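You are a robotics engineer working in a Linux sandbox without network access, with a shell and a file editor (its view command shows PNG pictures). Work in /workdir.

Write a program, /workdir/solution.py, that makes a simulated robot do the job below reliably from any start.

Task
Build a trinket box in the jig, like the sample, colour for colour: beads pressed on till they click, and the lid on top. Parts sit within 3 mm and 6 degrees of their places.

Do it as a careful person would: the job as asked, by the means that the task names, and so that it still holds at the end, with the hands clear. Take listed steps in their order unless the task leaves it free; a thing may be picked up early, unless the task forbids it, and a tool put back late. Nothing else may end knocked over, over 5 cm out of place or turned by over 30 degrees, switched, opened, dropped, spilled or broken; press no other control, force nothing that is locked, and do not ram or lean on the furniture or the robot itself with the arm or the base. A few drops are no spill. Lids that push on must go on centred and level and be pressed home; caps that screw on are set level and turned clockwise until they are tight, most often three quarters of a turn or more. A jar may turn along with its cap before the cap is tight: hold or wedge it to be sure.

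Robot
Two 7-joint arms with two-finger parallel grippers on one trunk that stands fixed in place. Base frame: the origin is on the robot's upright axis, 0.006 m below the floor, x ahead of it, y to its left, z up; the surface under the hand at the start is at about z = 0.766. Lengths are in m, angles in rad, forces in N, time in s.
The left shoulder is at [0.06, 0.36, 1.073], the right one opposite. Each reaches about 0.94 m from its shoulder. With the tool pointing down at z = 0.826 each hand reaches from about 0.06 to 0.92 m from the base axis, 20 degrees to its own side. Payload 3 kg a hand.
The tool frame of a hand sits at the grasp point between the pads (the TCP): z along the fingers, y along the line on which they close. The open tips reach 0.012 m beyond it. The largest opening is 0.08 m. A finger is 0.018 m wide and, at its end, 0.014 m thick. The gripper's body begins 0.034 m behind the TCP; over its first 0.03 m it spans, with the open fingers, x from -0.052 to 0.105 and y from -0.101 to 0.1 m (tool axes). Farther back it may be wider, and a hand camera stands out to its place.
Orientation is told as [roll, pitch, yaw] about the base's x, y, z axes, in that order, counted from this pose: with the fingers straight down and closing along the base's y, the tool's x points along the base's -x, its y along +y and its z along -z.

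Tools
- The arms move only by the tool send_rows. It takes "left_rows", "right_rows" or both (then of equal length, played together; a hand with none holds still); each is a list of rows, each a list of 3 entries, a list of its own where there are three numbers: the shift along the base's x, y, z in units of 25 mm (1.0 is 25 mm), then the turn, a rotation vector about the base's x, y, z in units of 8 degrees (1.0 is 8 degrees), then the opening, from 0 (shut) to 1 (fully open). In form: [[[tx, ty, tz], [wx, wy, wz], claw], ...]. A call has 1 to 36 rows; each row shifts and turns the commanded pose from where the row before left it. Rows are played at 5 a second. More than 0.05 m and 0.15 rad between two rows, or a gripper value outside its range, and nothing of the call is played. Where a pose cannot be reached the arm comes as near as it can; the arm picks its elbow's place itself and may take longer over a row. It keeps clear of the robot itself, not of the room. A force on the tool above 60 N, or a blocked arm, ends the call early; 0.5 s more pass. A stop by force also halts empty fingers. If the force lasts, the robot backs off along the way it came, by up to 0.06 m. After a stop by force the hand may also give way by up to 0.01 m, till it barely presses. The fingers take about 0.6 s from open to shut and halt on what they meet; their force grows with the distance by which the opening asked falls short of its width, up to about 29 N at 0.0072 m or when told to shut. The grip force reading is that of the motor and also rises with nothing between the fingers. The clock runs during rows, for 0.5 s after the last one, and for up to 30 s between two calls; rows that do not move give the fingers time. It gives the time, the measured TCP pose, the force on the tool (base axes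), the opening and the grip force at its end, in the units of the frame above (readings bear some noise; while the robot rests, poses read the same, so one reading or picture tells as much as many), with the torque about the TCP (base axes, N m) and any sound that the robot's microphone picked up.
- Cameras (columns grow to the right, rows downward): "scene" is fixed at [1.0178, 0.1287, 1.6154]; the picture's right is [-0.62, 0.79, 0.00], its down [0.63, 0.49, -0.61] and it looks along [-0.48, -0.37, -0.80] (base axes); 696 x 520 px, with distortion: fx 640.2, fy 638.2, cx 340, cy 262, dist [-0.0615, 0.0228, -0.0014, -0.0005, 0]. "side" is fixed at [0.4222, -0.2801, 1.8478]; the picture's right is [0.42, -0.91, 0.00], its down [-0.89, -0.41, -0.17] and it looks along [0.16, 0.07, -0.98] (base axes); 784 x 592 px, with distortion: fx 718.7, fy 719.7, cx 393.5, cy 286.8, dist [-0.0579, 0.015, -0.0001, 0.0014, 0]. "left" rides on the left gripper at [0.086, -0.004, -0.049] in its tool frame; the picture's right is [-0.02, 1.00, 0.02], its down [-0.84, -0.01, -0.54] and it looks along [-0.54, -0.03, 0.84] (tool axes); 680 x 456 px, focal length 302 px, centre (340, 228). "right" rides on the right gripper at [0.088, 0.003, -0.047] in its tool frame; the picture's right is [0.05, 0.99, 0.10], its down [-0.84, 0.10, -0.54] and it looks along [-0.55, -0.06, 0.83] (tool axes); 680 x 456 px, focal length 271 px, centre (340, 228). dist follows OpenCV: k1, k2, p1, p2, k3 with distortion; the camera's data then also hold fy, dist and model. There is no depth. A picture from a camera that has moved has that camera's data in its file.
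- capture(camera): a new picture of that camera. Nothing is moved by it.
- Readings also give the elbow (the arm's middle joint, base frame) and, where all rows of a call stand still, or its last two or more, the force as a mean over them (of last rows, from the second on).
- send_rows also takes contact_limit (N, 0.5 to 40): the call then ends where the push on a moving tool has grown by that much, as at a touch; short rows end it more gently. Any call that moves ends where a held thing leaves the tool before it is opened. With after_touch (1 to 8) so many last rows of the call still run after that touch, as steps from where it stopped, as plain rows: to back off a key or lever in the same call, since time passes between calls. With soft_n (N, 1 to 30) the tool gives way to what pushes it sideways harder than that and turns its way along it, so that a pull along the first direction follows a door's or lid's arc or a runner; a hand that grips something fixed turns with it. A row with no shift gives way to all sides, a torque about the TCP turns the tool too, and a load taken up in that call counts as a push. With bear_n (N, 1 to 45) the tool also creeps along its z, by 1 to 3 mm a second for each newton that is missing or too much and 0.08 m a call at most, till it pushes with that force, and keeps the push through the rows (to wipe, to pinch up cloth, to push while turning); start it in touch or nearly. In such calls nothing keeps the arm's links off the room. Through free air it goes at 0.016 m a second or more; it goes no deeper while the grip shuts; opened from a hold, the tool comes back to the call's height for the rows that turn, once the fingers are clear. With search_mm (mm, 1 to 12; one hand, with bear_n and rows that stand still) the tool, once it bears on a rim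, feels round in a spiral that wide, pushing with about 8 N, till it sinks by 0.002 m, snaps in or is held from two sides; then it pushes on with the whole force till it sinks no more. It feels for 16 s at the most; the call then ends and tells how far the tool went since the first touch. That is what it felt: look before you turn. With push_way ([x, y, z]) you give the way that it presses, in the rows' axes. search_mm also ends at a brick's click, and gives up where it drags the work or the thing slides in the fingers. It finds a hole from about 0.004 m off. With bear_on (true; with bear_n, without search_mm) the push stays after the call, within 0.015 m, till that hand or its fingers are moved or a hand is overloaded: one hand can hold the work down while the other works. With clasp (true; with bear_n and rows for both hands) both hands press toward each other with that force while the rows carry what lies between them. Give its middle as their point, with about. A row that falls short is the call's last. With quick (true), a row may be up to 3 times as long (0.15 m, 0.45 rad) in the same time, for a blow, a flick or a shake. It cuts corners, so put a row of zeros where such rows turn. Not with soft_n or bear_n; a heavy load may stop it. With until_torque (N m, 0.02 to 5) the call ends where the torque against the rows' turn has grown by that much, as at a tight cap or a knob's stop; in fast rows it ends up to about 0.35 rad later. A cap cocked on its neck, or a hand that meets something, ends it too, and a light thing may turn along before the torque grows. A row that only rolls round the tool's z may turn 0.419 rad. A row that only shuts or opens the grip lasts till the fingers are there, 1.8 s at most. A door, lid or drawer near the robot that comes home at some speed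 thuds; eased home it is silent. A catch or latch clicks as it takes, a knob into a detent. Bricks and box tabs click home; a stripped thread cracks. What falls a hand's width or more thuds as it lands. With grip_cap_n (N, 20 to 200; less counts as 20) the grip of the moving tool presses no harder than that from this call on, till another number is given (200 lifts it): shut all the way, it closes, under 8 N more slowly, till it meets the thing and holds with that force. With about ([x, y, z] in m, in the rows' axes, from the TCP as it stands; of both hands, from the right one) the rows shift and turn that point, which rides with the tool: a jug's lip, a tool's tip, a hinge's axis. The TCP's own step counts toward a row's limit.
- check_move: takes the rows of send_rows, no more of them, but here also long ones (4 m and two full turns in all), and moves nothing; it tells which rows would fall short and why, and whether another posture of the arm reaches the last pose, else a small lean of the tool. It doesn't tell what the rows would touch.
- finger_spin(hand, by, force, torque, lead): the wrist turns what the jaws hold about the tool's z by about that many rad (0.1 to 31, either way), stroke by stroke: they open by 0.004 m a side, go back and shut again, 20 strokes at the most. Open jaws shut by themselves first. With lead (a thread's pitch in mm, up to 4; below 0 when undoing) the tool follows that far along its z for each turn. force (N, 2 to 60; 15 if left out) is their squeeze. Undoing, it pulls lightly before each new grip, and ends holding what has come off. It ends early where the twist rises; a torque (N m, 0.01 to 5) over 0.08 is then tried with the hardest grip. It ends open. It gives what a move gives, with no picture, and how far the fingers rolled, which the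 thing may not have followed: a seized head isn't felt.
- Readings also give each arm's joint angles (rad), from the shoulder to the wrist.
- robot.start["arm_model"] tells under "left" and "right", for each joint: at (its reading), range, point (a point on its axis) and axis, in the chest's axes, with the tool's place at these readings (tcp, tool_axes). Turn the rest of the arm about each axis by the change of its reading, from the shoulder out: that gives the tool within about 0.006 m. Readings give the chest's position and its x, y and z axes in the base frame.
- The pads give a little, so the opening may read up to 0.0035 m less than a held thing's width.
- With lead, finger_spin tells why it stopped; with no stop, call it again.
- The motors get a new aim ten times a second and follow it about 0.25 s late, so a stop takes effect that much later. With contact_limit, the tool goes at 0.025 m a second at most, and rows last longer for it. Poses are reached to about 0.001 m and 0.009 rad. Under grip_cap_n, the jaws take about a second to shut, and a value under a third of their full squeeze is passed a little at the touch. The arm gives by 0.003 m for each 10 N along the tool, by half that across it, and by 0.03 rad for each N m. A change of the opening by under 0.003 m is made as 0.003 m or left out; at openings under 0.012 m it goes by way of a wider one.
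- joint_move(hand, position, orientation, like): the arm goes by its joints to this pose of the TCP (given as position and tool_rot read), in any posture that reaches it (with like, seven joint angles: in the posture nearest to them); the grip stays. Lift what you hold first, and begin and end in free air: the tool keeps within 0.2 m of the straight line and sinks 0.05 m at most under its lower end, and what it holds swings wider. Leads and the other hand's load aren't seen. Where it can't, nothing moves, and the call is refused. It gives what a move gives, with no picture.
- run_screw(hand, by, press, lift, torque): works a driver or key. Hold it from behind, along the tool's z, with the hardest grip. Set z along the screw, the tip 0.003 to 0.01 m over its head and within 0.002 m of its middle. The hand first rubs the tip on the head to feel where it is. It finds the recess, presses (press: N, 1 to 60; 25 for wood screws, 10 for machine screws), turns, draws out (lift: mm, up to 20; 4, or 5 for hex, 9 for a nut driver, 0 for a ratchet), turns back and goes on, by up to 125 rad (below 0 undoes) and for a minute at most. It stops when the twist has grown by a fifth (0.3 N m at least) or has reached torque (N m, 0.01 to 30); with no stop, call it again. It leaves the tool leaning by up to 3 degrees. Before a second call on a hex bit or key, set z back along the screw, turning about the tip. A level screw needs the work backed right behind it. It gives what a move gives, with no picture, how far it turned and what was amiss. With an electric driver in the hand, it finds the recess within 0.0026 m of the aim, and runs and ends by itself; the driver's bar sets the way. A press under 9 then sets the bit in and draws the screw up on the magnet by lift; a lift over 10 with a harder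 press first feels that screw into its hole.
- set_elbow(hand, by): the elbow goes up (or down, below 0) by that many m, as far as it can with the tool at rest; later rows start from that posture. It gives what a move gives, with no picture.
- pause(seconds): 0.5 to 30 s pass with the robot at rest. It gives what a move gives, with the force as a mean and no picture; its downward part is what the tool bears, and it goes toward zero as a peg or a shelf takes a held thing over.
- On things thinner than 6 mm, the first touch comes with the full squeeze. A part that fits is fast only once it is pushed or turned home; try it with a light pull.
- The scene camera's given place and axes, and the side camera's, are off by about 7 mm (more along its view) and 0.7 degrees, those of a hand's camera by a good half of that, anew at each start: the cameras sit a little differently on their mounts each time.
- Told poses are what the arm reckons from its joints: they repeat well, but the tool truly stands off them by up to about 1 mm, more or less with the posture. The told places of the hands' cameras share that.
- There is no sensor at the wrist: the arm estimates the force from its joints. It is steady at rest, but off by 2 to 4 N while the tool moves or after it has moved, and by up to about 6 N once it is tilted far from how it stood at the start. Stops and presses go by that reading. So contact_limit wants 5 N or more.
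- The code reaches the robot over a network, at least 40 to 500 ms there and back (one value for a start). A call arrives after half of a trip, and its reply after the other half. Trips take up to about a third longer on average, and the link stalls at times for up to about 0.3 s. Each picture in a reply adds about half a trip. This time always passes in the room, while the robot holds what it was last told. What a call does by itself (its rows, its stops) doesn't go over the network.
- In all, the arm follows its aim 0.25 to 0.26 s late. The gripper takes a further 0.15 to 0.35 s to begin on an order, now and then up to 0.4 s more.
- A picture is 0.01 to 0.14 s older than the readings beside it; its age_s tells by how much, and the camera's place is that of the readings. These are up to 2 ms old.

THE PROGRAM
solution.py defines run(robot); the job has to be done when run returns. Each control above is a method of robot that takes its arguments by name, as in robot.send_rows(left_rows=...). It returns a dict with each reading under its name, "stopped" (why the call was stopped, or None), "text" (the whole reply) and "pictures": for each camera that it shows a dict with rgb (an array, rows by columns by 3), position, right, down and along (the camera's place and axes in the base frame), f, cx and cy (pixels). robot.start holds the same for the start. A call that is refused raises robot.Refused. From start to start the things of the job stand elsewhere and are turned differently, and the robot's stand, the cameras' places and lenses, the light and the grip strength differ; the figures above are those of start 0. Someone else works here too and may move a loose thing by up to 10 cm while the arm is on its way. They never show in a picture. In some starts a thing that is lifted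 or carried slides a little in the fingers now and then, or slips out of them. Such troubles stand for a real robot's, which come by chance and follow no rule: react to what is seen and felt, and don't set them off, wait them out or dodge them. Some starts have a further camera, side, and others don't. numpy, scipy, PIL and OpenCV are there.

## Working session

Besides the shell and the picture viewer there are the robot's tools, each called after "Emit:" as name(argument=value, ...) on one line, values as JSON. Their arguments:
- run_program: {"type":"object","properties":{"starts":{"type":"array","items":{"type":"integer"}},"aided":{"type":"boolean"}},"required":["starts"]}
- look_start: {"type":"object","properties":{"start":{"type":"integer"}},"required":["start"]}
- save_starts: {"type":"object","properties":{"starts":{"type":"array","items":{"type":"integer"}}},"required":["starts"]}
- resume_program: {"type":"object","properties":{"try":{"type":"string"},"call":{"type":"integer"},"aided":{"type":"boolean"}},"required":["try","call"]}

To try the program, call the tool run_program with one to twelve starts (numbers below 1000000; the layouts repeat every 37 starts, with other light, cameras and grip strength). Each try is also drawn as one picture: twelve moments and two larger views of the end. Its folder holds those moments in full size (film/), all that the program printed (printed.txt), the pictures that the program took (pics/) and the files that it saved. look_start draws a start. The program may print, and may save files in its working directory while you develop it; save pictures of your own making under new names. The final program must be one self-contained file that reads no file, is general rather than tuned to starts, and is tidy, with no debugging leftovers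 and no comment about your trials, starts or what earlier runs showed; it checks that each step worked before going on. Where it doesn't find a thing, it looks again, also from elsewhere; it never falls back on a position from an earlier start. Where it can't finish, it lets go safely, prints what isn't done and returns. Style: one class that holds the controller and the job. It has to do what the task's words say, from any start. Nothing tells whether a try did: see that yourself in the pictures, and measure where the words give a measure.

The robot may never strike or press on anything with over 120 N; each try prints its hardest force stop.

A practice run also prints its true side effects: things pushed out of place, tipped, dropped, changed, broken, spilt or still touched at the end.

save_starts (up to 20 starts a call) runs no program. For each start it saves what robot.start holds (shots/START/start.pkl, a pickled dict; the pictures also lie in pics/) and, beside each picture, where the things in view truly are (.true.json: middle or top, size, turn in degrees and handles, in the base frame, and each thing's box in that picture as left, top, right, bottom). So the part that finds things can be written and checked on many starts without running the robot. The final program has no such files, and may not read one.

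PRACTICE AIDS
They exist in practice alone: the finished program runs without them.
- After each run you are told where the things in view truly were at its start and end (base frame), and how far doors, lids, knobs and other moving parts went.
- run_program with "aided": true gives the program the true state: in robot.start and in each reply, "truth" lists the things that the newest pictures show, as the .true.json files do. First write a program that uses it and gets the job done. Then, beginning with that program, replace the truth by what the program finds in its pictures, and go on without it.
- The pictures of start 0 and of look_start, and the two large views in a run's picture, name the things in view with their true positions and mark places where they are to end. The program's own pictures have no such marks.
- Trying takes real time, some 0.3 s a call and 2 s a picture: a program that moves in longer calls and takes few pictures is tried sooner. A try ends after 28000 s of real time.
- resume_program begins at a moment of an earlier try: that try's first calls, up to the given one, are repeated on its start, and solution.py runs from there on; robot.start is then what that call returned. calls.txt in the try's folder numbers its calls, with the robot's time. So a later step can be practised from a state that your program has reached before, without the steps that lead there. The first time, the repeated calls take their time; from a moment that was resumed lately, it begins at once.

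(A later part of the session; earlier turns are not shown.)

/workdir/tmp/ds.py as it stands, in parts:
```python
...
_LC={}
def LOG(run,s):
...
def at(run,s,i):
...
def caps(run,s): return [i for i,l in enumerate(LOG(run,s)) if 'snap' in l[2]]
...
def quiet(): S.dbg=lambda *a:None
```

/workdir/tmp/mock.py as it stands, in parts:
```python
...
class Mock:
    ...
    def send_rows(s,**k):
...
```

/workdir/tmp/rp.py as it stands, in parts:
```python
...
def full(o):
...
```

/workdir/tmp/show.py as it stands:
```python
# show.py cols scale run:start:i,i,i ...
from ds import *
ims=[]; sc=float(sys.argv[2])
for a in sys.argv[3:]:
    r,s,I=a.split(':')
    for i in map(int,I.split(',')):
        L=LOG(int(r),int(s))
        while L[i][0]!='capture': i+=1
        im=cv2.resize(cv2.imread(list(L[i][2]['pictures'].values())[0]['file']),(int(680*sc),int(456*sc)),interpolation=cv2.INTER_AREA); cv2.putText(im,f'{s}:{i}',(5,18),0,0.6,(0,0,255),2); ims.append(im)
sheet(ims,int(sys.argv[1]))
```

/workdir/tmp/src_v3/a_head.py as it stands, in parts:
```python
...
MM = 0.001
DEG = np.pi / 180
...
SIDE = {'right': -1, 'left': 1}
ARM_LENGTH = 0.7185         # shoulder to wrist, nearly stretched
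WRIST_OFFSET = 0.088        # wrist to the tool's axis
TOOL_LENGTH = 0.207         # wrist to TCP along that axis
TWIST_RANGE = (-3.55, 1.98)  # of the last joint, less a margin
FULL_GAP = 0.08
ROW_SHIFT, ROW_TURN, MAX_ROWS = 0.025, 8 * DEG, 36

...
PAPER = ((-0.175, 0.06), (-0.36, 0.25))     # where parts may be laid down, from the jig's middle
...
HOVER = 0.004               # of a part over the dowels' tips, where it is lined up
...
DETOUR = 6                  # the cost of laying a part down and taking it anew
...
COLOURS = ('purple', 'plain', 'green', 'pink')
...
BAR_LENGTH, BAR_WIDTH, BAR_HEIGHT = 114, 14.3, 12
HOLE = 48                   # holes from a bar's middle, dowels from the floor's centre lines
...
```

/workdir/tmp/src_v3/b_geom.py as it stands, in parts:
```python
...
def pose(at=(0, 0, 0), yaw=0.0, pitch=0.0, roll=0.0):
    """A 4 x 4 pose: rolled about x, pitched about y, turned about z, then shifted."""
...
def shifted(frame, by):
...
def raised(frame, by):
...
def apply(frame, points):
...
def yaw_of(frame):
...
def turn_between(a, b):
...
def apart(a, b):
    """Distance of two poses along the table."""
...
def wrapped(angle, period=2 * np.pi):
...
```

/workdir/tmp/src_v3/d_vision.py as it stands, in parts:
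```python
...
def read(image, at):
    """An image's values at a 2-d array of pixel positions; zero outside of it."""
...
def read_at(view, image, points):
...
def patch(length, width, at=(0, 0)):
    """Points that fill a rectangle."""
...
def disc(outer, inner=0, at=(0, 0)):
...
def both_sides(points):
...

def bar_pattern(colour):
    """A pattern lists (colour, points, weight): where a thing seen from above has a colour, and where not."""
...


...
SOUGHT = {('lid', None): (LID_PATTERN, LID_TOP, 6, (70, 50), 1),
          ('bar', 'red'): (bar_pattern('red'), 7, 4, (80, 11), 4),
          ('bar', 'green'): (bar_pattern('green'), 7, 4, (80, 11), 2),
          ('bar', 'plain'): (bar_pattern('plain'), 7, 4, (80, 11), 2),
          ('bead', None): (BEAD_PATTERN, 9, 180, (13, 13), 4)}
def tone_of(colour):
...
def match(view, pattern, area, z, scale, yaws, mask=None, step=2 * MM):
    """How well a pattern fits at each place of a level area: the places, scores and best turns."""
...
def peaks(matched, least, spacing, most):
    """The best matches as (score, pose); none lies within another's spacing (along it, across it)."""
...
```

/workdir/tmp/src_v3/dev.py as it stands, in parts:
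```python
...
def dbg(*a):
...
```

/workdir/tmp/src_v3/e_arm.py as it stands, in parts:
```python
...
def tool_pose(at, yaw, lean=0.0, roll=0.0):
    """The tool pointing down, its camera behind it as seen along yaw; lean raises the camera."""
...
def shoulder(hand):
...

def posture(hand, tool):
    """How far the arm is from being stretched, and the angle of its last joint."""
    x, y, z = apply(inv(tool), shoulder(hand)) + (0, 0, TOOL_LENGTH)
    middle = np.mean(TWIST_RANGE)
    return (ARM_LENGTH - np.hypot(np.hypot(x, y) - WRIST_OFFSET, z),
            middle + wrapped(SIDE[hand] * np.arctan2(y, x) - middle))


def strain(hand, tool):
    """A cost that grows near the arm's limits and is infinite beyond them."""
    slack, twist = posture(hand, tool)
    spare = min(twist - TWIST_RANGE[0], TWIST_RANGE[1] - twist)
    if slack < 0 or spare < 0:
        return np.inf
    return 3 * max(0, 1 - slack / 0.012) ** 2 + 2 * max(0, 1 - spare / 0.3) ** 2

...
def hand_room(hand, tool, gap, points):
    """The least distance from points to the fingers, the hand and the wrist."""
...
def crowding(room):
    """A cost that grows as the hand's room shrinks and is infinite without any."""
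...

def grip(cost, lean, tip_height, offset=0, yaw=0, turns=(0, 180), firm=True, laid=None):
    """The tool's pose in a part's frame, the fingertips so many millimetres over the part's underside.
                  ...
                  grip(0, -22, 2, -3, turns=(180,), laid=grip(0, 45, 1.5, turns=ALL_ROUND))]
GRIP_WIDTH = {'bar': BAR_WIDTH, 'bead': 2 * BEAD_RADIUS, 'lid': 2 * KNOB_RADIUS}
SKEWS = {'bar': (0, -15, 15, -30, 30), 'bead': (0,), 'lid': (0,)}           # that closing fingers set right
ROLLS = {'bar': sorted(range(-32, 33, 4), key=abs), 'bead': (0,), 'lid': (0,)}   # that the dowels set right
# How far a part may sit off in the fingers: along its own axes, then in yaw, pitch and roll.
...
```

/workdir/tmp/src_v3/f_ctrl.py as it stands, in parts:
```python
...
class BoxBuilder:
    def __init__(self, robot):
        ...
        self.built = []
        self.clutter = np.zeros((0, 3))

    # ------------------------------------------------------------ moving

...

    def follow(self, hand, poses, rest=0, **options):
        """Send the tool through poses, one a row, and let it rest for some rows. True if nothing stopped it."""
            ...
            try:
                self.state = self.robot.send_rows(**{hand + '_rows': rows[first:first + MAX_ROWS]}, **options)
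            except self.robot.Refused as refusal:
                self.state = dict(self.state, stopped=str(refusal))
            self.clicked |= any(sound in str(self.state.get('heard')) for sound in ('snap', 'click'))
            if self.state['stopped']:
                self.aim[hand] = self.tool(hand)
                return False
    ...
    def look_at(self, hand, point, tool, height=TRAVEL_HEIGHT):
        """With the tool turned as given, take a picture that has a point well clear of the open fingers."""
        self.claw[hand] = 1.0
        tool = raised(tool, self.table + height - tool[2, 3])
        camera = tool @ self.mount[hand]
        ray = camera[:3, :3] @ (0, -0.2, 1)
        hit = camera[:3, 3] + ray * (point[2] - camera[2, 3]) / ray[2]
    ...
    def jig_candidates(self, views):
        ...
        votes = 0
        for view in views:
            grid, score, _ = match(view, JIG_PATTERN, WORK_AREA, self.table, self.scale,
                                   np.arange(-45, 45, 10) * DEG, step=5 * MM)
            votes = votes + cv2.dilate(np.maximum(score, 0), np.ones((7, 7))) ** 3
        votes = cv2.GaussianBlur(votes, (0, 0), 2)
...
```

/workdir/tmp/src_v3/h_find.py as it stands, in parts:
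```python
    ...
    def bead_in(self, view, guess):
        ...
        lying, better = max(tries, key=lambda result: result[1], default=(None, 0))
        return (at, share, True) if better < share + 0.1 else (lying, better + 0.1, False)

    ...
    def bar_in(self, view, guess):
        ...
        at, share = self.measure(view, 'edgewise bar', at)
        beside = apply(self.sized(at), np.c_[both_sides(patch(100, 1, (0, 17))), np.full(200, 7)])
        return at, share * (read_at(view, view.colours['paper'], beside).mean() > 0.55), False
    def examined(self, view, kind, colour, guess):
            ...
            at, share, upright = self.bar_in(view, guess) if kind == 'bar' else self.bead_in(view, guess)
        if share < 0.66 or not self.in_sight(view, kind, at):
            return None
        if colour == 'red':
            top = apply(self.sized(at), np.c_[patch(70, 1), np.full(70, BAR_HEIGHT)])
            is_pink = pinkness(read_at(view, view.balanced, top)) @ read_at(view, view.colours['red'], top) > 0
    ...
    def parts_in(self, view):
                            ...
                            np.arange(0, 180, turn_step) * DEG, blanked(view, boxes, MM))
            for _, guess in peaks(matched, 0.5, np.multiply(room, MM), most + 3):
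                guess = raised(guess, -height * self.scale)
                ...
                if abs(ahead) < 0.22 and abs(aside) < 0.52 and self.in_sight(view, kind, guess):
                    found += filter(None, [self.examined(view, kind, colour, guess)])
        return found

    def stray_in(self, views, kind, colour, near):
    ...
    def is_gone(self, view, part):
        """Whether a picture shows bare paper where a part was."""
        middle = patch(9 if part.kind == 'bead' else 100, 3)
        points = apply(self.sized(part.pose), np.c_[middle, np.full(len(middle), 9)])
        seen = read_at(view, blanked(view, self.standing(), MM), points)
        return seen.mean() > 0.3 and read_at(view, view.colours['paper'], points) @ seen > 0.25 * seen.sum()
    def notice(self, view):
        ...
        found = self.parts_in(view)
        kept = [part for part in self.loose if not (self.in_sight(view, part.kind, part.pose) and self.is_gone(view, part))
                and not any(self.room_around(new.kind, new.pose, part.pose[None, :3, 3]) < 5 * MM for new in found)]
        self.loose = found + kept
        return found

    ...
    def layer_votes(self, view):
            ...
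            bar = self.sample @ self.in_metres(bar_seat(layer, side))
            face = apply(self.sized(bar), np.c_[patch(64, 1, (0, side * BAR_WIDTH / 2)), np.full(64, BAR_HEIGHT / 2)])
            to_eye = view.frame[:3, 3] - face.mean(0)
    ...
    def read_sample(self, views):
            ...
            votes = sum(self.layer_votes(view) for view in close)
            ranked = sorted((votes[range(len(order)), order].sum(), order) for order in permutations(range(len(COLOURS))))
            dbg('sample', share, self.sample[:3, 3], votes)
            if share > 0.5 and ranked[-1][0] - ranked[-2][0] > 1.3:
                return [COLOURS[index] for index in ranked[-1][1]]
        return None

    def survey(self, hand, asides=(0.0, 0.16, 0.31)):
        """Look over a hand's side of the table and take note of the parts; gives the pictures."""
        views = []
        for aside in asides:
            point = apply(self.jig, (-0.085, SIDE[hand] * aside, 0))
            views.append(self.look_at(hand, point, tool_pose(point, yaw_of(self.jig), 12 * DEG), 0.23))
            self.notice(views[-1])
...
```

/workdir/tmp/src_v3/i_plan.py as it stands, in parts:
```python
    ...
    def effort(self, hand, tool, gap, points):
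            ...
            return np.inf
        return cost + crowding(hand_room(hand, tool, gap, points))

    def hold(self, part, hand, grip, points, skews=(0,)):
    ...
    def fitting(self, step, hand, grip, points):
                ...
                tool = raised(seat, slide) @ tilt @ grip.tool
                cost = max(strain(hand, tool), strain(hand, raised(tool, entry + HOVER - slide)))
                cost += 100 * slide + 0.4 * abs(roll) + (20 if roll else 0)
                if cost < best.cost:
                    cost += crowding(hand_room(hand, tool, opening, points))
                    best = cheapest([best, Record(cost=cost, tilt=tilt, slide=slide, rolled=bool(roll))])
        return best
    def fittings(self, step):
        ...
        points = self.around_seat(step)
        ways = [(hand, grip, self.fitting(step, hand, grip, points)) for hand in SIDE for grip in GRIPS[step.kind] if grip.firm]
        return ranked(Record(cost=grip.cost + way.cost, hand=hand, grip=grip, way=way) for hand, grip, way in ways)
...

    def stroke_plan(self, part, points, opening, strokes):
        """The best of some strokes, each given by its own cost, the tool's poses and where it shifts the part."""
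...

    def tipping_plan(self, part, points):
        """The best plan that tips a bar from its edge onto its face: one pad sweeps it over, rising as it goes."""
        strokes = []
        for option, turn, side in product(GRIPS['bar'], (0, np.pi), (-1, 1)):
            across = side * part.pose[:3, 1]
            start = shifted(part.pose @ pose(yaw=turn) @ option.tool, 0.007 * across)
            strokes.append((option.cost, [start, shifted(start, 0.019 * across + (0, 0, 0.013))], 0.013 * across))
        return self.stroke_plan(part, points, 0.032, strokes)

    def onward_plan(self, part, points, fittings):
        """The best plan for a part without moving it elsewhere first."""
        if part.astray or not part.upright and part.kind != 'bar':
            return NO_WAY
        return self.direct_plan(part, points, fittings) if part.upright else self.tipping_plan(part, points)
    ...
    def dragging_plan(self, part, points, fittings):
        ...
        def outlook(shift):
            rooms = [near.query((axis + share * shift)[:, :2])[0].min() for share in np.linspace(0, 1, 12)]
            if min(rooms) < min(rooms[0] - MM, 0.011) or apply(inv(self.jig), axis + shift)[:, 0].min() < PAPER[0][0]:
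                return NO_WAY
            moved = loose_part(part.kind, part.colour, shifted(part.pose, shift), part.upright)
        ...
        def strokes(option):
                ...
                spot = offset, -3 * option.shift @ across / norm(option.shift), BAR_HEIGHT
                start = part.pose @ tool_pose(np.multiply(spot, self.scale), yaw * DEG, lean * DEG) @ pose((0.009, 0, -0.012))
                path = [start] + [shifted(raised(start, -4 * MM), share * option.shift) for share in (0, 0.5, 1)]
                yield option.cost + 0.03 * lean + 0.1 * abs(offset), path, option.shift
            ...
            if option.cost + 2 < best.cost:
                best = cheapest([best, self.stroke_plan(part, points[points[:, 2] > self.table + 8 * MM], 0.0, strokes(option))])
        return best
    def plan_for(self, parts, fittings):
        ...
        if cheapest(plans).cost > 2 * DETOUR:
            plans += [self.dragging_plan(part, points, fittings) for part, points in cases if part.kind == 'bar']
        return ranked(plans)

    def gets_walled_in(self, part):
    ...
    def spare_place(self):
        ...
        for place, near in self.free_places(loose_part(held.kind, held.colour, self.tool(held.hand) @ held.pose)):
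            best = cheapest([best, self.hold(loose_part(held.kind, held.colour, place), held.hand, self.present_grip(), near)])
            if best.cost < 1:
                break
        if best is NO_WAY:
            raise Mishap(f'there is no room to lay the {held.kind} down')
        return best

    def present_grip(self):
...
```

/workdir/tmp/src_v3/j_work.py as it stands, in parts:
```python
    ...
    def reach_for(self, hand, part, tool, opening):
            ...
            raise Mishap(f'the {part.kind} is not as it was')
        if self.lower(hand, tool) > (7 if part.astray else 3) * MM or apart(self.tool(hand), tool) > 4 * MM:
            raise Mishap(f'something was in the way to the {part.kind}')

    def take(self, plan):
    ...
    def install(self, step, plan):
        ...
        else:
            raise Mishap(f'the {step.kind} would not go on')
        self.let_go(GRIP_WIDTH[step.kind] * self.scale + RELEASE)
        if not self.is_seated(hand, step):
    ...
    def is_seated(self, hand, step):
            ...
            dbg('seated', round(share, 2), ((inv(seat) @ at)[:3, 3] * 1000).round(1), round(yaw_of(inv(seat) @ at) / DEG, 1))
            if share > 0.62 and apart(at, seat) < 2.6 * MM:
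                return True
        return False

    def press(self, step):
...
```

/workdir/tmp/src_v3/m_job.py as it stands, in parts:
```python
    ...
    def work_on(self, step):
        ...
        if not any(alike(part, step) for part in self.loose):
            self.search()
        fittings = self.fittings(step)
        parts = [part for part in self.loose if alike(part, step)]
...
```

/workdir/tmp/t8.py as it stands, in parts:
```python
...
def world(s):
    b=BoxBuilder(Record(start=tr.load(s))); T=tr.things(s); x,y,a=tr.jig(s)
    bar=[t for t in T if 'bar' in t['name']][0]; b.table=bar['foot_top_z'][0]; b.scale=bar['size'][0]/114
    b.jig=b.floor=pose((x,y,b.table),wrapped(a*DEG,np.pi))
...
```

View /workdir/tmp/m.png

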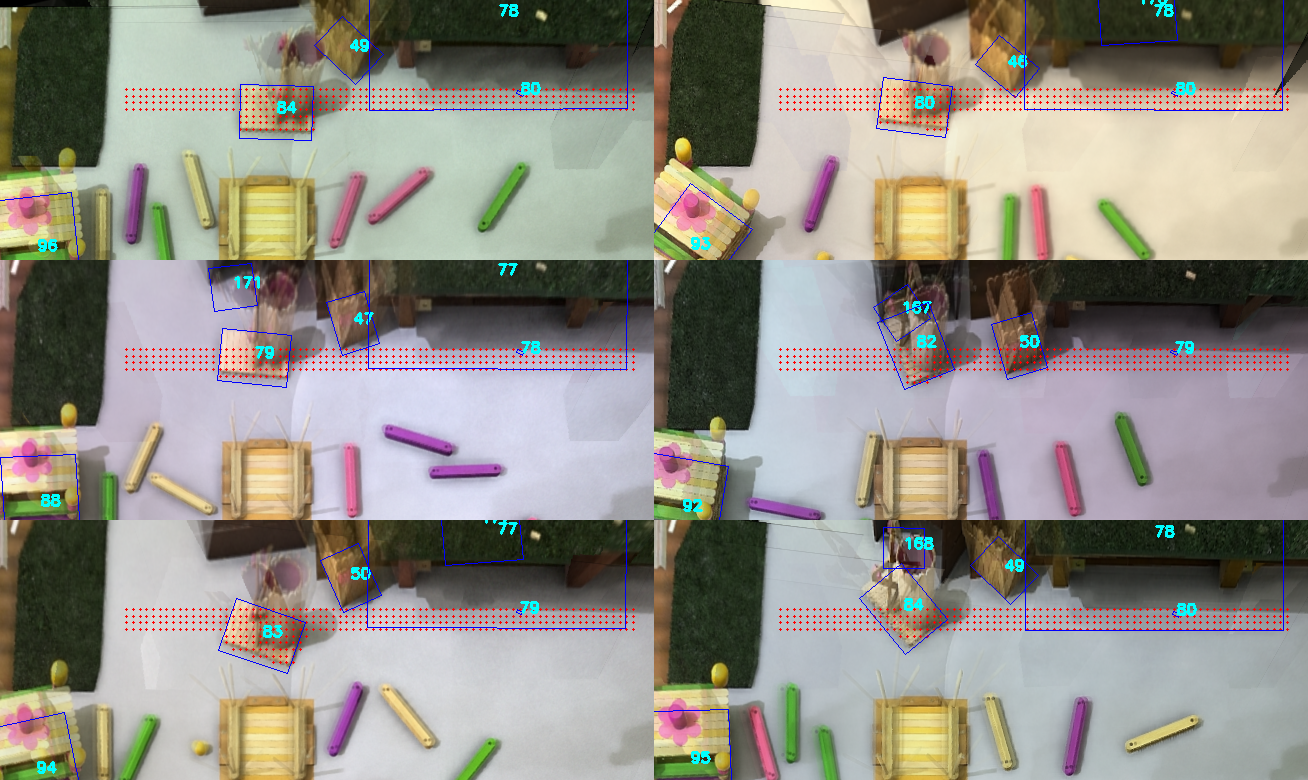

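```bash
cd /workdir/tmp && grep -E "plan|MISHAP|DROP|stray" ../runs/014_start3/dbg.txt | cut -c1-150 | head -20; python3 - <<'E'
from ds import *
quiet()
L=LOG(14,3); C=caps(14,3); b,v=at(14,3,C[-1])
for p in b.loose: print(name_of(p), (apply(inv(b.jig),p.pose[:3,3])*1000).round(), round(yaw_of(inv(b.jig)@p.pose)/DEG), p.upright)
cl=apply(inv(b.jig),b.clutter); print(cl.min(0),cl.max(0), b.jig[:3,3])
E
```

```text
[44] plan 0 purple bar fit right (10, 2, 8, 0) 0.0 [0.6064, -0.3954] True False False
[63] MISHAP no purple bar can be taken
[66] MISHAP no purple bar can be taken
lid [-100. -256.   -0.] 67 True
pink bar [  -1. -177.   -0.] 6 True
green bar [ -10. -303.   -0.] 40 True
plain bar [-128.  -90.    0.] 29 True
green bar [ -14. -131.   -0.] 178 True
plain bar [-123.   23.   -0.] 37 True
pink bar [-108.  134.   -0.] 66 True
purple bar [ 40. 153.  -0.] 161 True
purple bar [ 40. 153.  -0.] 161 True
bead [-166.  144.   -0.] 6 True
bead [-55. 147.  -0.] 6 True
bead [-87. 233.  -0.] 5 True
bead [-119.  220.    0.] 8 True
bead [  4. 422.   0.] -179 False
bead [-56. 363.   0.] -177 False
[ 0.15 -0.55  0.01] [0.21 0.21 0.08] [ 0.8  -0.19  0.76]
```

```bash
cd /workdir/tmp && python3 - <<'E'
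from ds import *
quiet()
L=LOG(14,3); C=caps(14,3)
for i in C:
    sn=L[i][2]['snap']; P=[p for p in sn['loose'] if p['colour']=='purple']
    print(i,L[i][1]['camera'],[(p['pose'][:2,3]*1000).round(1).tolist() for p in P],end=' | ')
b,v=at(14,3,C[-1]); P=[p for p in b.loose if p.colour=='purple']; b.forget(P[1])
print(); print([ (p.action,round(p.cost,1)) for p in b.plan_for([P[0]], b.fittings(b.steps[1]))])
E
```

```text
3 left [] | 5 left [] | 7 left [] | 10 left [] | 13 left [] | 15 left [] | 17 left [[607.1, -396.3], [855.8, -41.7]] | 19 left [[856.5, -41.8], [607.1, -396.3]] | 21 left [[856.9, -41.8], [607.1, -396.3]] | 23 left [[856.9, -41.8], [607.1, -396.3]] | 26 right [[856.9, -41.8], [607.1, -396.3]] | 28 right [[856.9, -41.8], [607.1, -396.3]] | 30 right [[856.9, -41.8], [607.1, -396.3]] | 33 right [[856.9, -41.8], [607.1, -396.3]] | 36 right [[856.9, -41.8], [607.1, -396.3]] | 38 right [[856.9, -41.8], [607.1, -396.3]] | 40 right [[608.3, -396.0], [856.9, -41.8]] | 42 right [[607.5, -395.8], [853.7, -40.1], [853.9, -39.9]] | 44 right [[606.2, -395.7], [853.7, -40.1], [853.9, -39.9]] | 47 right [[606.4, -395.4], [853.7, -40.1], [853.9, -39.9]] | 51 right [[853.7, -40.1], [853.9, -39.9]] | 53 right [[853.7, -40.1], [853.9, -39.9]] | 55 right [[853.7, -40.1], [853.9, -39.9]] | 58 right [[853.7, -40.1], [853.9, -39.9]] | 63 right [[853.7, -40.1], [853.9, -39.9]] | 66 right [[853.7, -40.1], [853.9, -39.9]] | 
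[('lay', np.float64(14.1)), ('stroke', np.float64(18.3))]
```

```bash
cd /workdir/tmp && grep -h "seated" ../runs/011_*/dbg.txt ../runs/014_*/dbg.txt | awk '{print int($3*20)/20}' | sort -n | uniq -c | tr '\n' ';'; echo; grep "seated 0\.[4-6]" ../runs/011_*/dbg.txt ../runs/014_*/dbg.txt | cut -c9-90 | head -30; python3 -c "
import pickle
L=pickle.load(open('../runs/014_start0/log.pkl','rb')); print([k for k in L[0][2]])"
```

```text
      1 0.15;      3 0.25;      2 0.3;      2 0.35;      2 0.4;      5 0.45;      6 0.5;      7 0.55;      3 0.6;      5 0.65;     14 0.7;     22 0.75;     56 0.8;     37 0.85;     47 0.9;     18 0.95;
011_start13/dbg.txt:[284] seated 0.63 [-0.1, 0.2, 1.5] -0.1
011_start13/dbg.txt:[348] seated 0.66 [-0.7, -0.0, 1.5] -0.1
011_start2/dbg.txt:[325] seated 0.68 [-0.6, 0.9, 1.5] 0.1
011_start6/dbg.txt:[297] seated 0.66 [-0.0, 1.0, 1.5] -0.0
011_start6/dbg.txt:[360] seated 0.59 [-0.2, 0.4, 1.5] -0.2
011_start7/dbg.txt:[298] seated 0.6 [-0.2, -0.4, 1.5] -0.0
011_start7/dbg.txt:[334] seated 0.65 [0.1, 0.6, 1.5] 0.0
014_start0/dbg.txt:[329] seated 0.53 [-1.9, -0.3, -0.0] -0.1
014_start0/dbg.txt:[331] seated 0.53 [0.1, -1.4, 0.1] 0.1
014_start10/dbg.txt:[80] seated 0.47 [1.0, -2.0, -0.0] -0.2
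014_start10/dbg.txt:[82] seated 0.46 [1.2, -1.0, -0.0] -0.1
014_start10/dbg.txt:[84] seated 0.53 [-1.2, -0.1, 0.0] -0.1
014_start19/dbg.txt:[132] seated 0.57 [-0.3, 0.5, -0.0] -0.2
014_start19/dbg.txt:[134] seated 0.56 [0.4, -3.0, -0.0] 0.0
014_start19/dbg.txt:[136] seated 0.44 [-1.2, -3.5, 0.0] 1.0
014_start4/dbg.txt:[103] seated 0.42 [1.6, 0.8, 0.0] 3.2
014_start4/dbg.txt:[105] seated 0.53 [0.4, -3.0, 0.0] 0.1
014_start4/dbg.txt:[107] seated 0.46 [-2.6, -1.9, 0.0] 3.0
014_start4/dbg.txt:[110] seated 0.47 [-3.0, -1.9, 0.0] 3.0
014_start4/dbg.txt:[112] seated 0.51 [0.4, -2.8, 0.0] 0.2
014_start4/dbg.txt:[114] seated 0.46 [0.1, -1.9, -0.0] 2.7
014_start4/dbg.txt:[176] seated 0.52 [-0.6, 1.9, -0.1] 1.1
014_start4/dbg.txt:[178] seated 0.6 [0.1, 2.0, -0.1] 1.7
014_start4/dbg.txt:[180] seated 0.57 [-0.1, -0.4, -0.0] 2.0
014_start4/dbg.txt:[183] seated 0.57 [-0.1, -0.4, -0.0] 2.0
014_start4/dbg.txt:[185] seated 0.57 [0.1, 2.1, -0.0] 1.7
014_start4/dbg.txt:[187] seated 0.57 [-0.1, -0.3, -0.0] 1.9
014_start4/dbg.txt:[261] seated 0.68 [-3.1, 1.1, 0.1] -0.1
['stopped', 'text', 'clock', 'left_position', 'left_tool_rot', 'left_ft_force', 'left_torque', 'left_finger_gap', 'left_finger_force', 'left_joint angles', 'left_elbow', 'right_position', 'right_tool_rot', 'right_ft_force', 'right_torque', 'right_finger_gap', 'right_finger_force', 'right_joint angles', 'right_elbow', 'chest position', 'chest axes', 'truth', 'pictures', 'arm_model']
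```

```bash
cd /workdir/tmp && cat > t40.py <<'E'
from ds import *
from ds import _LC
import re,glob
quiet(); R=[]
for run in map(int,sys.argv[1:]):
  for d in sorted(glob.glob(f'../runs/{run:03d}_start*')):
    s=int(d.split('start')[1])
    for line in open(d+'/dbg.txt'):
        m=re.match(r'\[(\d+)\] seated',line)
        if not m: continue
        i=int(m[1]); b,v=at(run,s,i); step=b.steps[len(b.built)]
        b.check_floor(v); v.in_front += [(inv(v.frame) @ f, h) for f, h in b.standing()]
        seat=b.seat_of(step); a,share=b.measure(v,step.kind,raised(seat,1.5*MM) if step.kind=='bead' else seat,search=6)
        T=[t for t in LOG(run,s)[i][2]['truth'] if {'bar':'drilled','bead':'bead','lid':'knobbed'}[step.kind] in t['name'] and 'centre' in t]
        ok=any(norm(t['centre'][:2]-seat[:2,3])<0.0035 and abs(t['foot_top_z'][0]-seat[2,3])<0.004 for t in T)
        col,pts,z={'bar':(tone_of(step.colour),patch(70,8),12),'bead':('bead',disc(7,4),9),'lid':('red',disc(20),9)}[step.kind]
        c=read_at(v,v.colours[col],apply(b.sized(seat),np.c_[pts,np.full(len(pts),z)])).mean()
        R.append((step.kind,step.colour=='plain',ok,share,c,apart(a,seat)*1000,run,s,i))
    _LC.clear()
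pickle.dump(R,open('seated.pkl','wb'))
for key in sorted({r[:3] for r in R}):
    A=np.array([r[3:] for r in R if r[:3]==key]); print(key,len(A),'share',np.percentile(A[:,0],[0,5,50,95,100]),'col',np.percentile(A[:,1],[0,5,50,95,100]))
E
time python3 t40.py 11 14
```

```text
('bar', False, False) 27 share [0.18 0.26 0.47 0.66 0.71] col [0. 0. 0. 1. 1.]
('bar', False, True) 102 share [0.73 0.77 0.86 0.95 0.96] col [1. 1. 1. 1. 1.]
('bar', True, False) 3 share [0.44 0.45 0.56 0.57 0.57] col [0.93 0.93 0.99 1.   1.  ]
('bar', True, True) 36 share [0.72 0.74 0.84 0.94 0.97] col [1. 1. 1. 1. 1.]
('bead', False, False) 1 share [0.42 0.42 0.42 0.42 0.42] col [0. 0. 0. 0. 0.]
('bead', False, True) 54 share [0.57 0.67 0.82 0.97 0.98] col [0.8  0.83 0.91 1.   1.  ]
('lid', False, True) 7 share [0.9  0.9  0.92 0.94 0.94] col [0.97 0.97 0.97 0.98 0.98]
real	0m49.215s
user	1m25.677s
sys	0m0.708s
```

```bash
cd /workdir/tmp && python3 - <<'E'
import pickle
for r in pickle.load(open('seated.pkl','rb')):
    if not r[2] and r[4]>0.5: print(r[0],r[1],[round(float(x),2) for x in r[3:6]],r[6:])
E
cat tt.py | head -20; sed -n '/^\[25[0-9]\]/,/^\[27[0-9]\]/p' ../runs/014_start4/dbg.txt | cut -c1-120
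```

```text
bar True [0.57, 0.93, 0.59] (14, 19, 132)
bar True [0.56, 1.0, 2.99] (14, 19, 134)
bar True [0.44, 0.99, 3.73] (14, 19, 136)
bar False [0.42, 1.0, 1.83] (14, 4, 103)
bar False [0.52, 0.71, 1.96] (14, 4, 176)
bar False [0.68, 1.0, 3.28] (14, 4, 261)
bar False [0.71, 1.0, 5.28] (14, 4, 263)
bar False [0.37, 1.0, 0.39] (14, 4, 265)
# tt.py run start name i,i,.. : truth of things with name at these calls
from ds import *
L=LOG(int(sys.argv[1]),int(sys.argv[2])); last=set()
for i in map(int,sys.argv[4].split(',')):
    o=L[i][2]; now={(tuple(t['centre']),t['yaw'],t['tilt']) for t in o.get('truth',[]) if sys.argv[3] in t['name']}
    print(i,L[i][0][:4],o.get('right_position'),o.get('right_finger_gap'),o.get('heard'),*(now-last)); last=now or last
[253] stray bar purple 0.7964000105857849 [0.8378, -0.0951, 0.7817] 112.1811 6.5314
[253] plan 0 purple bar stroke right False 13.1 [0.8375, -0.0945] True True False
[257] MISHAP something was in the way to the bar
[261] floor 0.75 [0.99, -1.55, -0.08] 0.03
[261] seated 0.68 [-3.1, 1.1, 0.1] -0.1
[263] floor 0.75 [-0.29, 0.27, 0.24] -0.01
[263] seated 0.71 [-0.0, -5.3, 0.1] 0.5
[265] floor 0.75 [-0.29, -0.13, 0.12] 0.03
[265] seated 0.37 [-0.3, 0.2, -0.0] 0.7
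[273] stray bar purple 0.7766000032424927 [0.8386, -0.0953, 0.7855] 112.7164 0.0483
```

```bash
cd /workdir && cp -r src tmp/src_v4 && python3 - <<'E'
import re
def sub(f,a,b,n=1):
    p='/workdir/src/'+f; s=open(p).read(); assert s.count(a)>=1,(f,a); assert n!=1 or s.count(a)==1,(f,a,s.count(a)); open(p,'w').write(s.replace(a,b))
open('/workdir/tmp/ed.py','w').write('''def sub(f,a,b,n=1):
    p='/workdir/src/'+f; s=open(p).read(); assert s.count(a)>=1,(f,a); assert n!=1 or s.count(a)==1,(f,a,s.count(a)); open(p,'w').write(s.replace(a,b))
def func(f,name,new):
    "replace a whole def (method or function)"
    import re
    p='/workdir/src/'+f; L=open(p).read().split('\\n'); I=[i for i,l in enumerate(L) if re.match(r' *def '+name+r'\\(',l)]; assert len(I)==1,(name,I); i=I[0]
    ind=len(L[i])-len(L[i].lstrip()); j=i+1
    while j<len(L) and (not L[j].strip() or len(L[j])-len(L[j].lstrip())>ind): j+=1
    while not L[j-1].strip(): j-=1
    L[i:j]=new.strip('\\n').split('\\n') if new else []
    if not new: del L[i-1]
    open(p,'w').write('\\n'.join(L))
''')
import sys; sys.path.insert(0,'/workdir/tmp')
from ed import *
# ---- arm
sub('a_head.py',"ARM_LENGTH = 0.7185         # shoulder to wrist, nearly stretched\n","UPPER_ARM, FOREARM = 0.3266, 0.3928\nARM_LENGTH = 0.7185         # shoulder to wrist, nearly stretched\n")
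sub('a_head.py',"FULL_GAP = 0.08\n","REST_POSTURE = [0, -0.6, 0, 2.75, 0, 1.0, 0]\nFULL_GAP = 0.08\n")
func('e_arm.py','posture','''
def posture(hand, tool):
    """How far the arm is from being stretched, how much its wrist is bent, and the angle of its last joint."""
    x, y, z = apply(inv(tool), shoulder(hand)) + (0, 0, TOOL_LENGTH)
    out = np.hypot(x, y) - WRIST_OFFSET
    span, middle = np.hypot(out, z), np.mean(TWIST_RANGE)
    bend = np.arctan2(out, -z) - np.arccos(min(1, (FOREARM ** 2 + span ** 2 - UPPER_ARM ** 2) / (2 * FOREARM * span))) - 12 * DEG
    return ARM_LENGTH - span, bend, middle + wrapped(SIDE[hand] * np.arctan2(y, x) - middle)
''')
func('e_arm.py','strain','''
def strain(hand, tool):
    """A cost that grows near the arm's limits and is infinite beyond them."""
    slack, bend, twist = posture(hand, tool)
    margins = np.array([slack / 0.012, (bend - 0.1) / 0.4, min(twist - TWIST_RANGE[0], TWIST_RANGE[1] - twist) / 0.3])
    return np.inf if margins.min() < 0 else np.maximum(0, 1 - margins) ** 2 @ (3, 8, 2)
''')
s=open('/workdir/src/e_arm.py').read()
a=s.index('def grip('); b=s.index('GRIP_WIDTH =')
s=s[:a]+'''def grip(cost, lean, tip_height, offset=0, yaw=0, turns=(0, 180), laid=None):
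    """The tool's pose in a part's frame, the fingertips so many millimetres over the part's underside.

    The part's turns make no difference to it. A part that is to be laid down otherwise than it was
    taken has the grip for that in laid.
    """
    height = tip_height + 12 * np.cos(lean * DEG) + 9 * abs(np.sin(lean * DEG))
    tool = tool_pose((offset * MM, 0, height * MM), yaw * DEG, lean * DEG)
    return Record(cost=cost, tool=tool, turns=turns, laid=laid, name=(lean, tip_height, offset, yaw))


ALL_ROUND = range(0, 360, 15)
GRIPS = {'bar': [grip(0.05 * lean + 0.05 * (offset - 8), lean, 2, offset)
                 for lean, offset in product((0, 10, 20, 30, 38, 45), (8, 19, 30))],
         'bead': [grip(0.1 * lean, lean, 2, turns=ALL_ROUND) for lean in (0, 8, 16, 24, 32, 40)],
         'lid': [grip(0.05 * abs(lean - 10), lean, 14, yaw=yaw) for lean, yaw in product((10, 0, 25, 38), range(0, 180, 30))]}
# These only serve to move a part out of a tight place.
MAKESHIFT_GRIPS = {'bar': [grip(0.5 + 0.05 * abs(lean) + 0.05 * abs(offset - 8) + 0.4 * tip, lean, tip, offset)
                           for lean, offset, tip in product((0, 20, 40, -15, -30), (8, 30, 45, -10, -30, -45), (2, 7.5))],
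                   'bead': [grip(0.5 + 0.05 * abs(lean) + 0.4 * abs(offset) + 0.4 * tip, lean, tip, offset, turns=ALL_ROUND)
                            for lean, offset, tip in product((0, 20, 40, -15), (0, -5), (2, 7))],
                   'lid': [grip(3, -15, 16, yaw=yaw) for yaw in range(0, 180, 30)]}
LYING_BEAD_GRIPS = ([grip(0, 45, 2, 2, turns=(0,), laid=grip(0, -22, 1.5, turns=ALL_ROUND)),      # these two stand it up
                     grip(0, -22, 2, -3, turns=(180,), laid=grip(0, 45, 1.5, turns=ALL_ROUND))]
                    + [grip(cost * DETOUR + 0.05 * abs(lean) + 0.4 * abs(offset) + 0.4 * tip, lean, tip, offset, turns=turns)
                       for cost, turns in ((2, range(0, 360, 90)), (3, ALL_ROUND))
                       for lean, offset, tip in product((0, 20, 40, -15), (0, -5), (2, 7))])
'''+s[b:]
open('/workdir/src/e_arm.py','w').write(s)
sub('e_arm.py',"SKEWS = {'bar': (0, -15, 15, -30, 30), 'bead': (0,), 'lid': (0,)}           # that closing fingers set right\n",
 "# Yaws and rolls of the hand against a part that the closing fingers set right.\nSKEWS = {'bar': [(0, 0), (-15, 0), (15, 0), (0, -20), (0, 20), (-30, 0), (30, 0)], 'bead': [(0, 0), (0, -20), (0, 20)], 'lid': [(0, 0)]}\n")
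# ---- controller
sub('f_ctrl.py',"        self.clutter = np.zeros((0, 3))\n","        self.clutter = np.zeros((0, 3))\n        self.blocked = []           # poses at which the tool met something unforeseen\n")
func('f_ctrl.py','park','''
    def winding(self, hand):
        """How far the upper arm is rolled out of its usual posture."""
        return abs(self.state[hand + '_joint angles'][2])

    def park(self, hand):
        """Bring an arm back to its side of the robot and to its usual posture."""
        place = tool_pose((0.38, 0.42 * SIDE[hand], self.table + 0.27), 0)
        self.travel(hand, place)
        if self.winding(hand) > 0.4:
            self.command(self.robot.joint_move, hand=hand, position=place[:3, 3].tolist(), orientation=[0, 0, 0], like=REST_POSTURE)
            dbg('unwound', self.state['stopped'], self.state[hand + '_joint angles'])
            self.aim[hand] = self.tool(hand)
        self.working = None
''')
sub('f_ctrl.py','''            try:
                self.state = self.robot.send_rows(**{hand + '_rows': rows[first:first + MAX_ROWS]}, **options)
            except self.robot.Refused as refusal:
                self.state = dict(self.state, stopped=str(refusal))
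            self.clicked |= any(sound in str(self.state.get('heard')) for sound in ('snap', 'click'))
''','''            self.command(self.robot.send_rows, **{hand + '_rows': rows[first:first + MAX_ROWS]}, **options)
''')
sub('f_ctrl.py','''    def follow(self''','''    def command(self, control, **arguments):
        """Call one of the robot's controls and take its readings; a refusal counts as a stop."""
        try:
            self.state = control(**arguments)
        except self.robot.Refused as refusal:
            self.state = dict(self.state, stopped=str(refusal))
        self.clicked |= any(sound in str(self.state.get('heard')) for sound in ('snap', 'click'))

    def follow(self''')
sub('f_ctrl.py','''        self.claw[hand] = 1.0
        tool = raised(tool, self.table + height''','''        self.claw[hand] = 1.0
        if self.winding(hand) > 1.2:
            self.park(hand)
        tool = raised(tool, self.table + height''')
# ---- finding
sub('h_find.py',"else (lying, better + 0.1, False)","else (lying, better, False)")
sub('h_find.py',"if share < 0.66 or not","if share < (0.7 if kind == 'bead' else 0.66) or not")
sub('h_find.py',"for _, guess in peaks(matched, 0.5, np.multiply(room, MM), most + 3):","for _, guess in peaks(matched, 0.62 if kind == 'bead' else 0.5, np.multiply(room, MM), most + 3):")
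sub('h_find.py',"""                    found += filter(None, [self.examined(view, kind, colour, guess)])
        return found
""","""                    part = self.examined(view, kind, colour, guess)
                    if part and not self.is_among(part, found):
                        found.append(part)
        return found

    def is_among(self, part, others):
        """Whether a part's middle lies in one of the others."""
        return any(self.room_around(other.kind, other.pose, part.pose[None, :3, 3]) < 5 * MM for other in others)
""")
sub('h_find.py',"""        kept = [part for part in self.loose if not (self.in_sight(view, part.kind, part.pose) and self.is_gone(view, part))
                and not any(self.room_around(new.kind, new.pose, part.pose[None, :3, 3]) < 5 * MM for new in found)]
        self.loose = found + kept
""","""        self.loose = found + [part for part in self.loose if not self.is_among(part, found)
                              and not (self.in_sight(view, part.kind, part.pose) and self.is_gone(view, part))]
""")
func('h_find.py','survey','''
    def survey(self, hand, asides=(0.0, 0.16, 0.31)):
        """Pictures of a hand's side of the table."""
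        points = [apply(self.jig, (-0.085, SIDE[hand] * aside, 0)) for aside in asides]
        return [self.look_at(hand, point, tool_pose(point, yaw_of(self.jig), 12 * DEG), 0.23) for point in points]
''')
sub('h_find.py',"""            ranked = sorted((votes[range(len(order)), order].sum(), order) for order in permutations(range(len(COLOURS))))
""","""            *_, (second, _), (first, order) = sorted((votes[range(len(order)), order].sum(), order)
                                                     for order in permutations(range(len(COLOURS))))
""")
sub('h_find.py',"""ranked[-1][0] - ranked[-2][0] > 1.3:
                return [COLOURS[index] for index in ranked[-1][1]]""","""first - second > 1.3:
                return [COLOURS[index] for index in order]""")
sub('m_job.py',"""        self.search()
        dbg(order,""","""        for view in views:
            self.notice(view)
        self.search()
        dbg(order,""")
# ---- planning
sub('i_plan.py',"""        return cost + crowding(hand_room(hand, tool, gap, points))
""","""        cost += 4 * sum(apart(tool, other) < 0.01 and norm(turn_between(tool, other)) < 12 * DEG for other in self.blocked)
        return cost + crowding(hand_room(hand, tool, gap, points))
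""")
func('i_plan.py','hold','''
    def hold(self, part, hand, grip, points, skews=((0, 0),)):
        """The best way for a hand to have this grip on a loose part: the tool's pose and the opening."""
        best, spot = NO_WAY, grip.tool[:3, 3]
        for (yaw, roll), turn in product(np.radians(skews), np.radians(grip.turns)):
            tool = part.pose @ pose(yaw=turn) @ pose(spot, yaw, 0, roll) @ shifted(grip.tool, -spot)
            skewness = 0.2 * (abs(yaw) + abs(roll)) / DEG
            least = strain(hand, tool) + skewness
            if least >= best.cost or yaw and self.room_around(part.kind, tool @ inv(grip.tool), points) < 2 * MM:
                continue
            width = (GRIP_WIDTH[part.kind] * self.scale + 0.02 * abs(np.sin(yaw)) + 0.012 * abs(np.sin(roll))) / np.cos(yaw)
            for spare, tightness in ((0.014, 0), (0.008, 0.5), (0.004, 2)):
                if least + tightness < best.cost:
                    cost = tightness + skewness + self.effort(hand, tool, width + spare, points)
                    best = cheapest([best, Record(cost=cost, tool=tool, opening=width + spare, part=tool @ inv(grip.tool))])
        return best
''')
sub('i_plan.py',"""                cost = max(strain(hand, tool), strain(hand, raised(tool, entry + HOVER - slide)))
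                cost += 100 * slide + 0.4 * abs(roll) + (20 if roll else 0)
                if cost < best.cost:
                    cost += crowding(hand_room(hand, tool, opening, points))
""","""                cost = max(strain(hand, tool), strain(hand, raised(tool, entry + HOVER - slide)))
                cost += 100 * slide + 0.4 * abs(roll) + (20 if roll else 0)
                if cost < best.cost:
                    cost += self.effort(hand, tool, opening, points) - strain(hand, tool)
""")
sub('i_plan.py',"for grip in GRIPS[step.kind] if grip.firm]","for grip in GRIPS[step.kind]]")
func('i_plan.py','takings','''
    def takings(self, part, points, most=8):
        """The best few hands and grips with which a part can be taken up."""
        grips = LYING_BEAD_GRIPS if part.kind == 'bead' and not part.upright else GRIPS[part.kind] + MAKESHIFT_GRIPS[part.kind]
        best = []
        for grip, hand in product(ranked(grips), SIDE):
            if len(best) < most or grip.cost < best[-1].cost:
                take = self.hold(part, hand, grip, points, SKEWS[part.kind])
                best = ranked(best + [Record(cost=grip.cost + take.cost, hand=hand, grip=grip, take=take)])[:most]
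        return best
''')
func('i_plan.py','stroke_plan','''
    def fingertips_on(self, part, spot, yaw, lean):
        """The tool's pose with the lower edge of its shut fingertips at a spot on a part."""
        return part.pose @ tool_pose(np.multiply(spot, self.scale), yaw * DEG, lean * DEG) @ pose((0.009, 0, -0.012))

    def stroke_plan(self, part, points, strokes):
        """The best of some strokes, each given by its own cost, the tool's poses and where it shifts the part."""
        best, points = NO_WAY, points[points[:, 2] > self.table + 8 * MM]
        for (cost, path, shift), hand in product(strokes, SIDE):
            for tool in path:
                cost += self.effort(hand, tool, 0, points) if cost < best.cost else 0
            best = cheapest([best, Record(cost=cost, action='stroke', part=part, hand=hand, path=path[1:], shift=shift,
                                          take=Record(tool=path[0], opening=0))])
        return best
''')
func('i_plan.py','tipping_plan','''
    def tipping_plan(self, part, points):
        """The best plan that tips a bar from its edge onto its face: the fingertips press on its top and draw it over."""
        strokes = []
        for side in (-1, 1):
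            across = side * part.pose[:3, 1]
            if self.room_around(part.kind, shifted(part.pose, 0.013 * across), points) > 2 * MM:
                for lean, offset in product((12, 25), (0, -25, 25)):
                    start = self.fingertips_on(part, (offset, 2.5 * side, BAR_WIDTH), -90 * side, lean)
                    path = [shifted(raised(start, up * MM), on * MM * across) for on, up in ((0, 0), (0, -4), (15, -7), (26, 4))]
                    strokes.append((0.05 * lean + 0.05 * abs(offset), path, 0.012 * across))
        return self.stroke_plan(part, points, strokes)
''')
sub('i_plan.py',"""                start = part.pose @ tool_pose(np.multiply(spot, self.scale), yaw * DEG, lean * DEG) @ pose((0.009, 0, -0.012))
""","""                start = self.fingertips_on(part, spot, yaw, lean)
""")
sub('i_plan.py',"self.stroke_plan(part, points[points[:, 2] > self.table + 8 * MM], 0.0, strokes(option))","self.stroke_plan(part, points, strokes(option))")
sub('i_plan.py',"""            if min(rooms) < min(rooms[0] - MM, 0.011) or apply(inv(self.jig), axis + shift)[:, 0].min() < PAPER[0][0]:
""","""            before, after = (apply(inv(self.jig), axis + by)[:, 0] for by in (0, shift))
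            if min(rooms) < min(rooms[0] - MM, 0.011) or after.min() < PAPER[0][0] or after.max() > max(before.max(), 0.085):
""")
sub('i_plan.py',"""for part, points in cases if part.kind == 'bar']
        return ranked(plans)
""","""for part, points in cases if self.can_slide(part)]
        return ranked(plans)

    def can_slide(self, part):
        """Whether a part is a bar that lies on the table, and not in or on the box."""
        ends = apply(inv(self.floor) @ self.sized(part.pose), np.outer(np.linspace(-HOLE, HOLE, 9), (1, 0, 0)))
        return part.kind == 'bar' and ends[:, 2].max() < 4 * MM and abs(ends[:, :2]).max(1).min() > 0.06
""")
sub('i_plan.py',"""            best = cheapest([best, self.hold(loose_part(held.kind, held.colour, place), held.hand, self.present_grip(), near)])
""","""            hovering = loose_part(held.kind, held.colour, raised(place, 0.01))
            best = cheapest([best, self.hold(hovering, held.hand, self.present_grip(), near)])
""")
sub('i_plan.py',"""lay the {held.kind} down')
        return best
""","""lay the {held.kind} down')
        return Record(part=raised(best.part, -0.01), opening=best.opening)
""")
# ---- handling
sub('j_work.py',"""> 4 * MM:
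            raise Mishap(f'something""","""> 4 * MM:
            self.blocked.append(tool)
            raise Mishap(f'something""")
sub('j_work.py',"""        else:
            raise Mishap(f'the {step.kind} would not go on')""","""        else:
            self.blocked.append(self.tool(hand))
            raise Mishap(f'the {step.kind} would not go on')""")
sub('j_work.py',"""            if share > 0.62 and apart(at, seat) < 2.6 * MM:
                return True
        return False
""","""            if share > (0.55 if step.kind == 'bead' else 0.66) and apart(at, seat) < 2.6 * MM and self.has_colour(view, step, seat):
                return True
        return False

    def has_colour(self, view, part, at):
        \"\"\"Whether a picture shows a part's main colour at this pose.\"\"\"
        ((colour, points, _), *_), height, *_ = SOUGHT[part.kind, tone_of(part.colour)]
        return read_at(view, view.colours[colour], apply(self.sized(at), at_height(points, height))).mean() > 0.6
""")
sub('d_vision.py',"def bar_pattern(","def at_height(points, z):\n    return np.c_[points, np.full(len(points), z)]\n\n\ndef bar_pattern(")
sub('h_find.py',"np.c_[both_sides(patch(100, 1, (0, 17))), np.full(200, 7)]","at_height(both_sides(patch(100, 1, (0, 17))), 7)")
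sub('h_find.py',"np.c_[patch(70, 1), np.full(70, BAR_HEIGHT)]","at_height(patch(70, 1), BAR_HEIGHT)")
sub('h_find.py',"""        middle = patch(9 if part.kind == 'bead' else 100, 3)
        points = apply(self.sized(part.pose), np.c_[middle, np.full(len(middle), 9)])
""","""        points = apply(self.sized(part.pose), at_height(patch(9 if part.kind == 'bead' else 100, 3), 9))
""")
sub('h_find.py',"np.c_[patch(64, 1, (0, side * BAR_WIDTH / 2)), np.full(64, BAR_HEIGHT / 2)]","at_height(patch(64, 1, (0, side * BAR_WIDTH / 2)), BAR_HEIGHT / 2)")
E
grep -B3 -A3 "in hand 0\.[0-5]" runs/011_start5/dbg.txt | cut -c1-130 | head -24; grep -B2 -A1 "in hand 0\.[0-5]" runs/014_start{1,12,19}/dbg.txt | cut -c10-150
```

```text
[321] plan bead None 9 bead right (20, 2.5, 0, 0) 0.0 [0.6279, -0.027] direct False
[324] plan bead None 9 bead right (20, 2.5, 0, 0) 0.0 [0.6271, -0.0285] direct False
[329] gap 0.0158 tool err [0.6982, 0.3172, -0.3831]
[331] in hand 0.45 [1.27, 0.2, 0.12] [-0.0, 0.0, 0.0]
[333] in hand 0.36 [3.63, 0.46, 0.37] [-0.0, 0.0, 0.0]
[333] floor 0.71 [-0.64, 0.28, -0.02] 0.08
[335] in hand 0.41 [2.35, -0.21, -0.06] [-0.0, -0.0, -0.0]
[335] floor 0.72 [0.12, 0.19, 0.16] 0.01
[335] hover off [0.06, 0.42, -0.68]
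[338] in hand 0.39 [1.96, -0.24, 0.12] [0.0, -0.0, -0.0]
[338] entered 7.5 [3.6, 3.1, 2.1] True
[340] in hand 0.43 [1.27, 0.32, -0.3] [-0.0, -0.0, 0.0]
[340] floor 0.7 [0.21, -0.14, 0.17] 0.29
[342] in hand 0.38 [1.99, -0.13, 0.14] [0.0, 0.0, 0.0]
[342] floor 0.72 [0.43, 0.13, 0.17] 0.02
[342] hover off [-0.21, 0.01, -0.68]
[345] in hand 0.39 [2.01, -0.18, 0.16] [0.0, 0.0, 0.0]
[345] entered 7.6 [1.9, 1.2, -0.2] True
[347] in hand 0.41 [1.82, -0.07, 0.13] [0.0, 0.0, 0.0]
[347] floor 0.69 [0.33, -0.53, 0.22] 0.39
[349] in hand 0.43 [2.03, -0.15, 0.15] [0.0, 0.0, 0.0]
[349] floor 0.71 [-0.1, -0.08, 0.09] -0.02
[349] hover off [0.34, 0.77, 0.3]
[352] in hand 0.42 [2.02, -0.15, 0.14] [0.0, 0.0, 0.0]
start1/dbg.txt-[230] plan 8 bead fit right (0, 2, 0, 0) 0.0 [0.6643, -0.1008] True False False
start1/dbg.txt-[235] gap 0.0158 tool err [-0.0745, -0.4556, -0.1864]
start1/dbg.txt:[237] in hand 0.3 [-0.48, 0.18, -0.11] [-0.0, 0.0, -0.0]
start1/dbg.txt-[239] in hand 0.85 [2.65, 0.13, -1.09] [-0.0, 0.0, 0.0]

start1/dbg.txt-[261] plan 9 bead fit right (0, 2, 0, 0) 0.3 [0.6616, -0.2806] True False False
start1/dbg.txt-[266] gap 0.0152 tool err [-0.4318, 0.0501, -0.0085]
start1/dbg.txt:[268] in hand 0.34 [0.13, -0.43, -0.0] [0.0, -0.0, 0.0]
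start1/dbg.txt-[271] DROP 9 bead [45.0, -46.0, 103.0]

start12/dbg.txt-[516] aim off [-0.8, 1.6, 0.3] [0.1, -0.2, -0.0]
start12/dbg.txt-[520] gap 0.0163 tool err [0.3225, 0.1391, 0.2902]
start12/dbg.txt:[522] in hand 0.21 [-0.86, -0.05, -0.19] [0.0, -0.0, -0.0]
start12/dbg.txt:[524] in hand 0.42 [1.76, 0.6, 0.38] [-0.0, 0.0, 0.0]
start12/dbg.txt-[532] aim off [0.6, -1.4, 0.1] [-0.1, 0.1, 0.3]

start19/dbg.txt-[83] plan 1 purple bar lay right (0, 2, 42, 0) 7.9 [0.826, -0.31] True False False
start19/dbg.txt-[88] gap 0.0136 tool err [0.3842, -0.0229, -0.0568]
start19/dbg.txt:[90] in hand 0.46 [0.68, -0.45, 15.67] [-0.1, 0.89, -0.21]
start19/dbg.txt:[92] in hand 0.42 [-0.3, 0.92, 0.6] [-0.08, 0.93, -0.19]
start19/dbg.txt-[97] plan 1 purple bar fit right (0, 2, 8, 0) 0.0 [0.752, -0.4312] True False False  File "<stdin>", line 121
    """Whether a part's middle lies in one of the others."""
                     ^
SyntaxError: unterminated string literal (detected at line 121)
```

```bash
ls -t /tmp/bash_jobs.$UID/ | head -3; ls /tmp/bash_jobs.$UID/$(ls -t /tmp/bash_jobs.$UID/ | sed -n 2p); ls /workdir/tmp/src_v4 | head -3; cd /workdir/tmp; python3 show.py 3 0.6 11:5:331,338 14:1:237,239,268 14:12:522,524 14:19:90,92
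```

```text
29a287c24bce
29a287c24bce
a_head.py
b_geom.py
c_shapes.py
```

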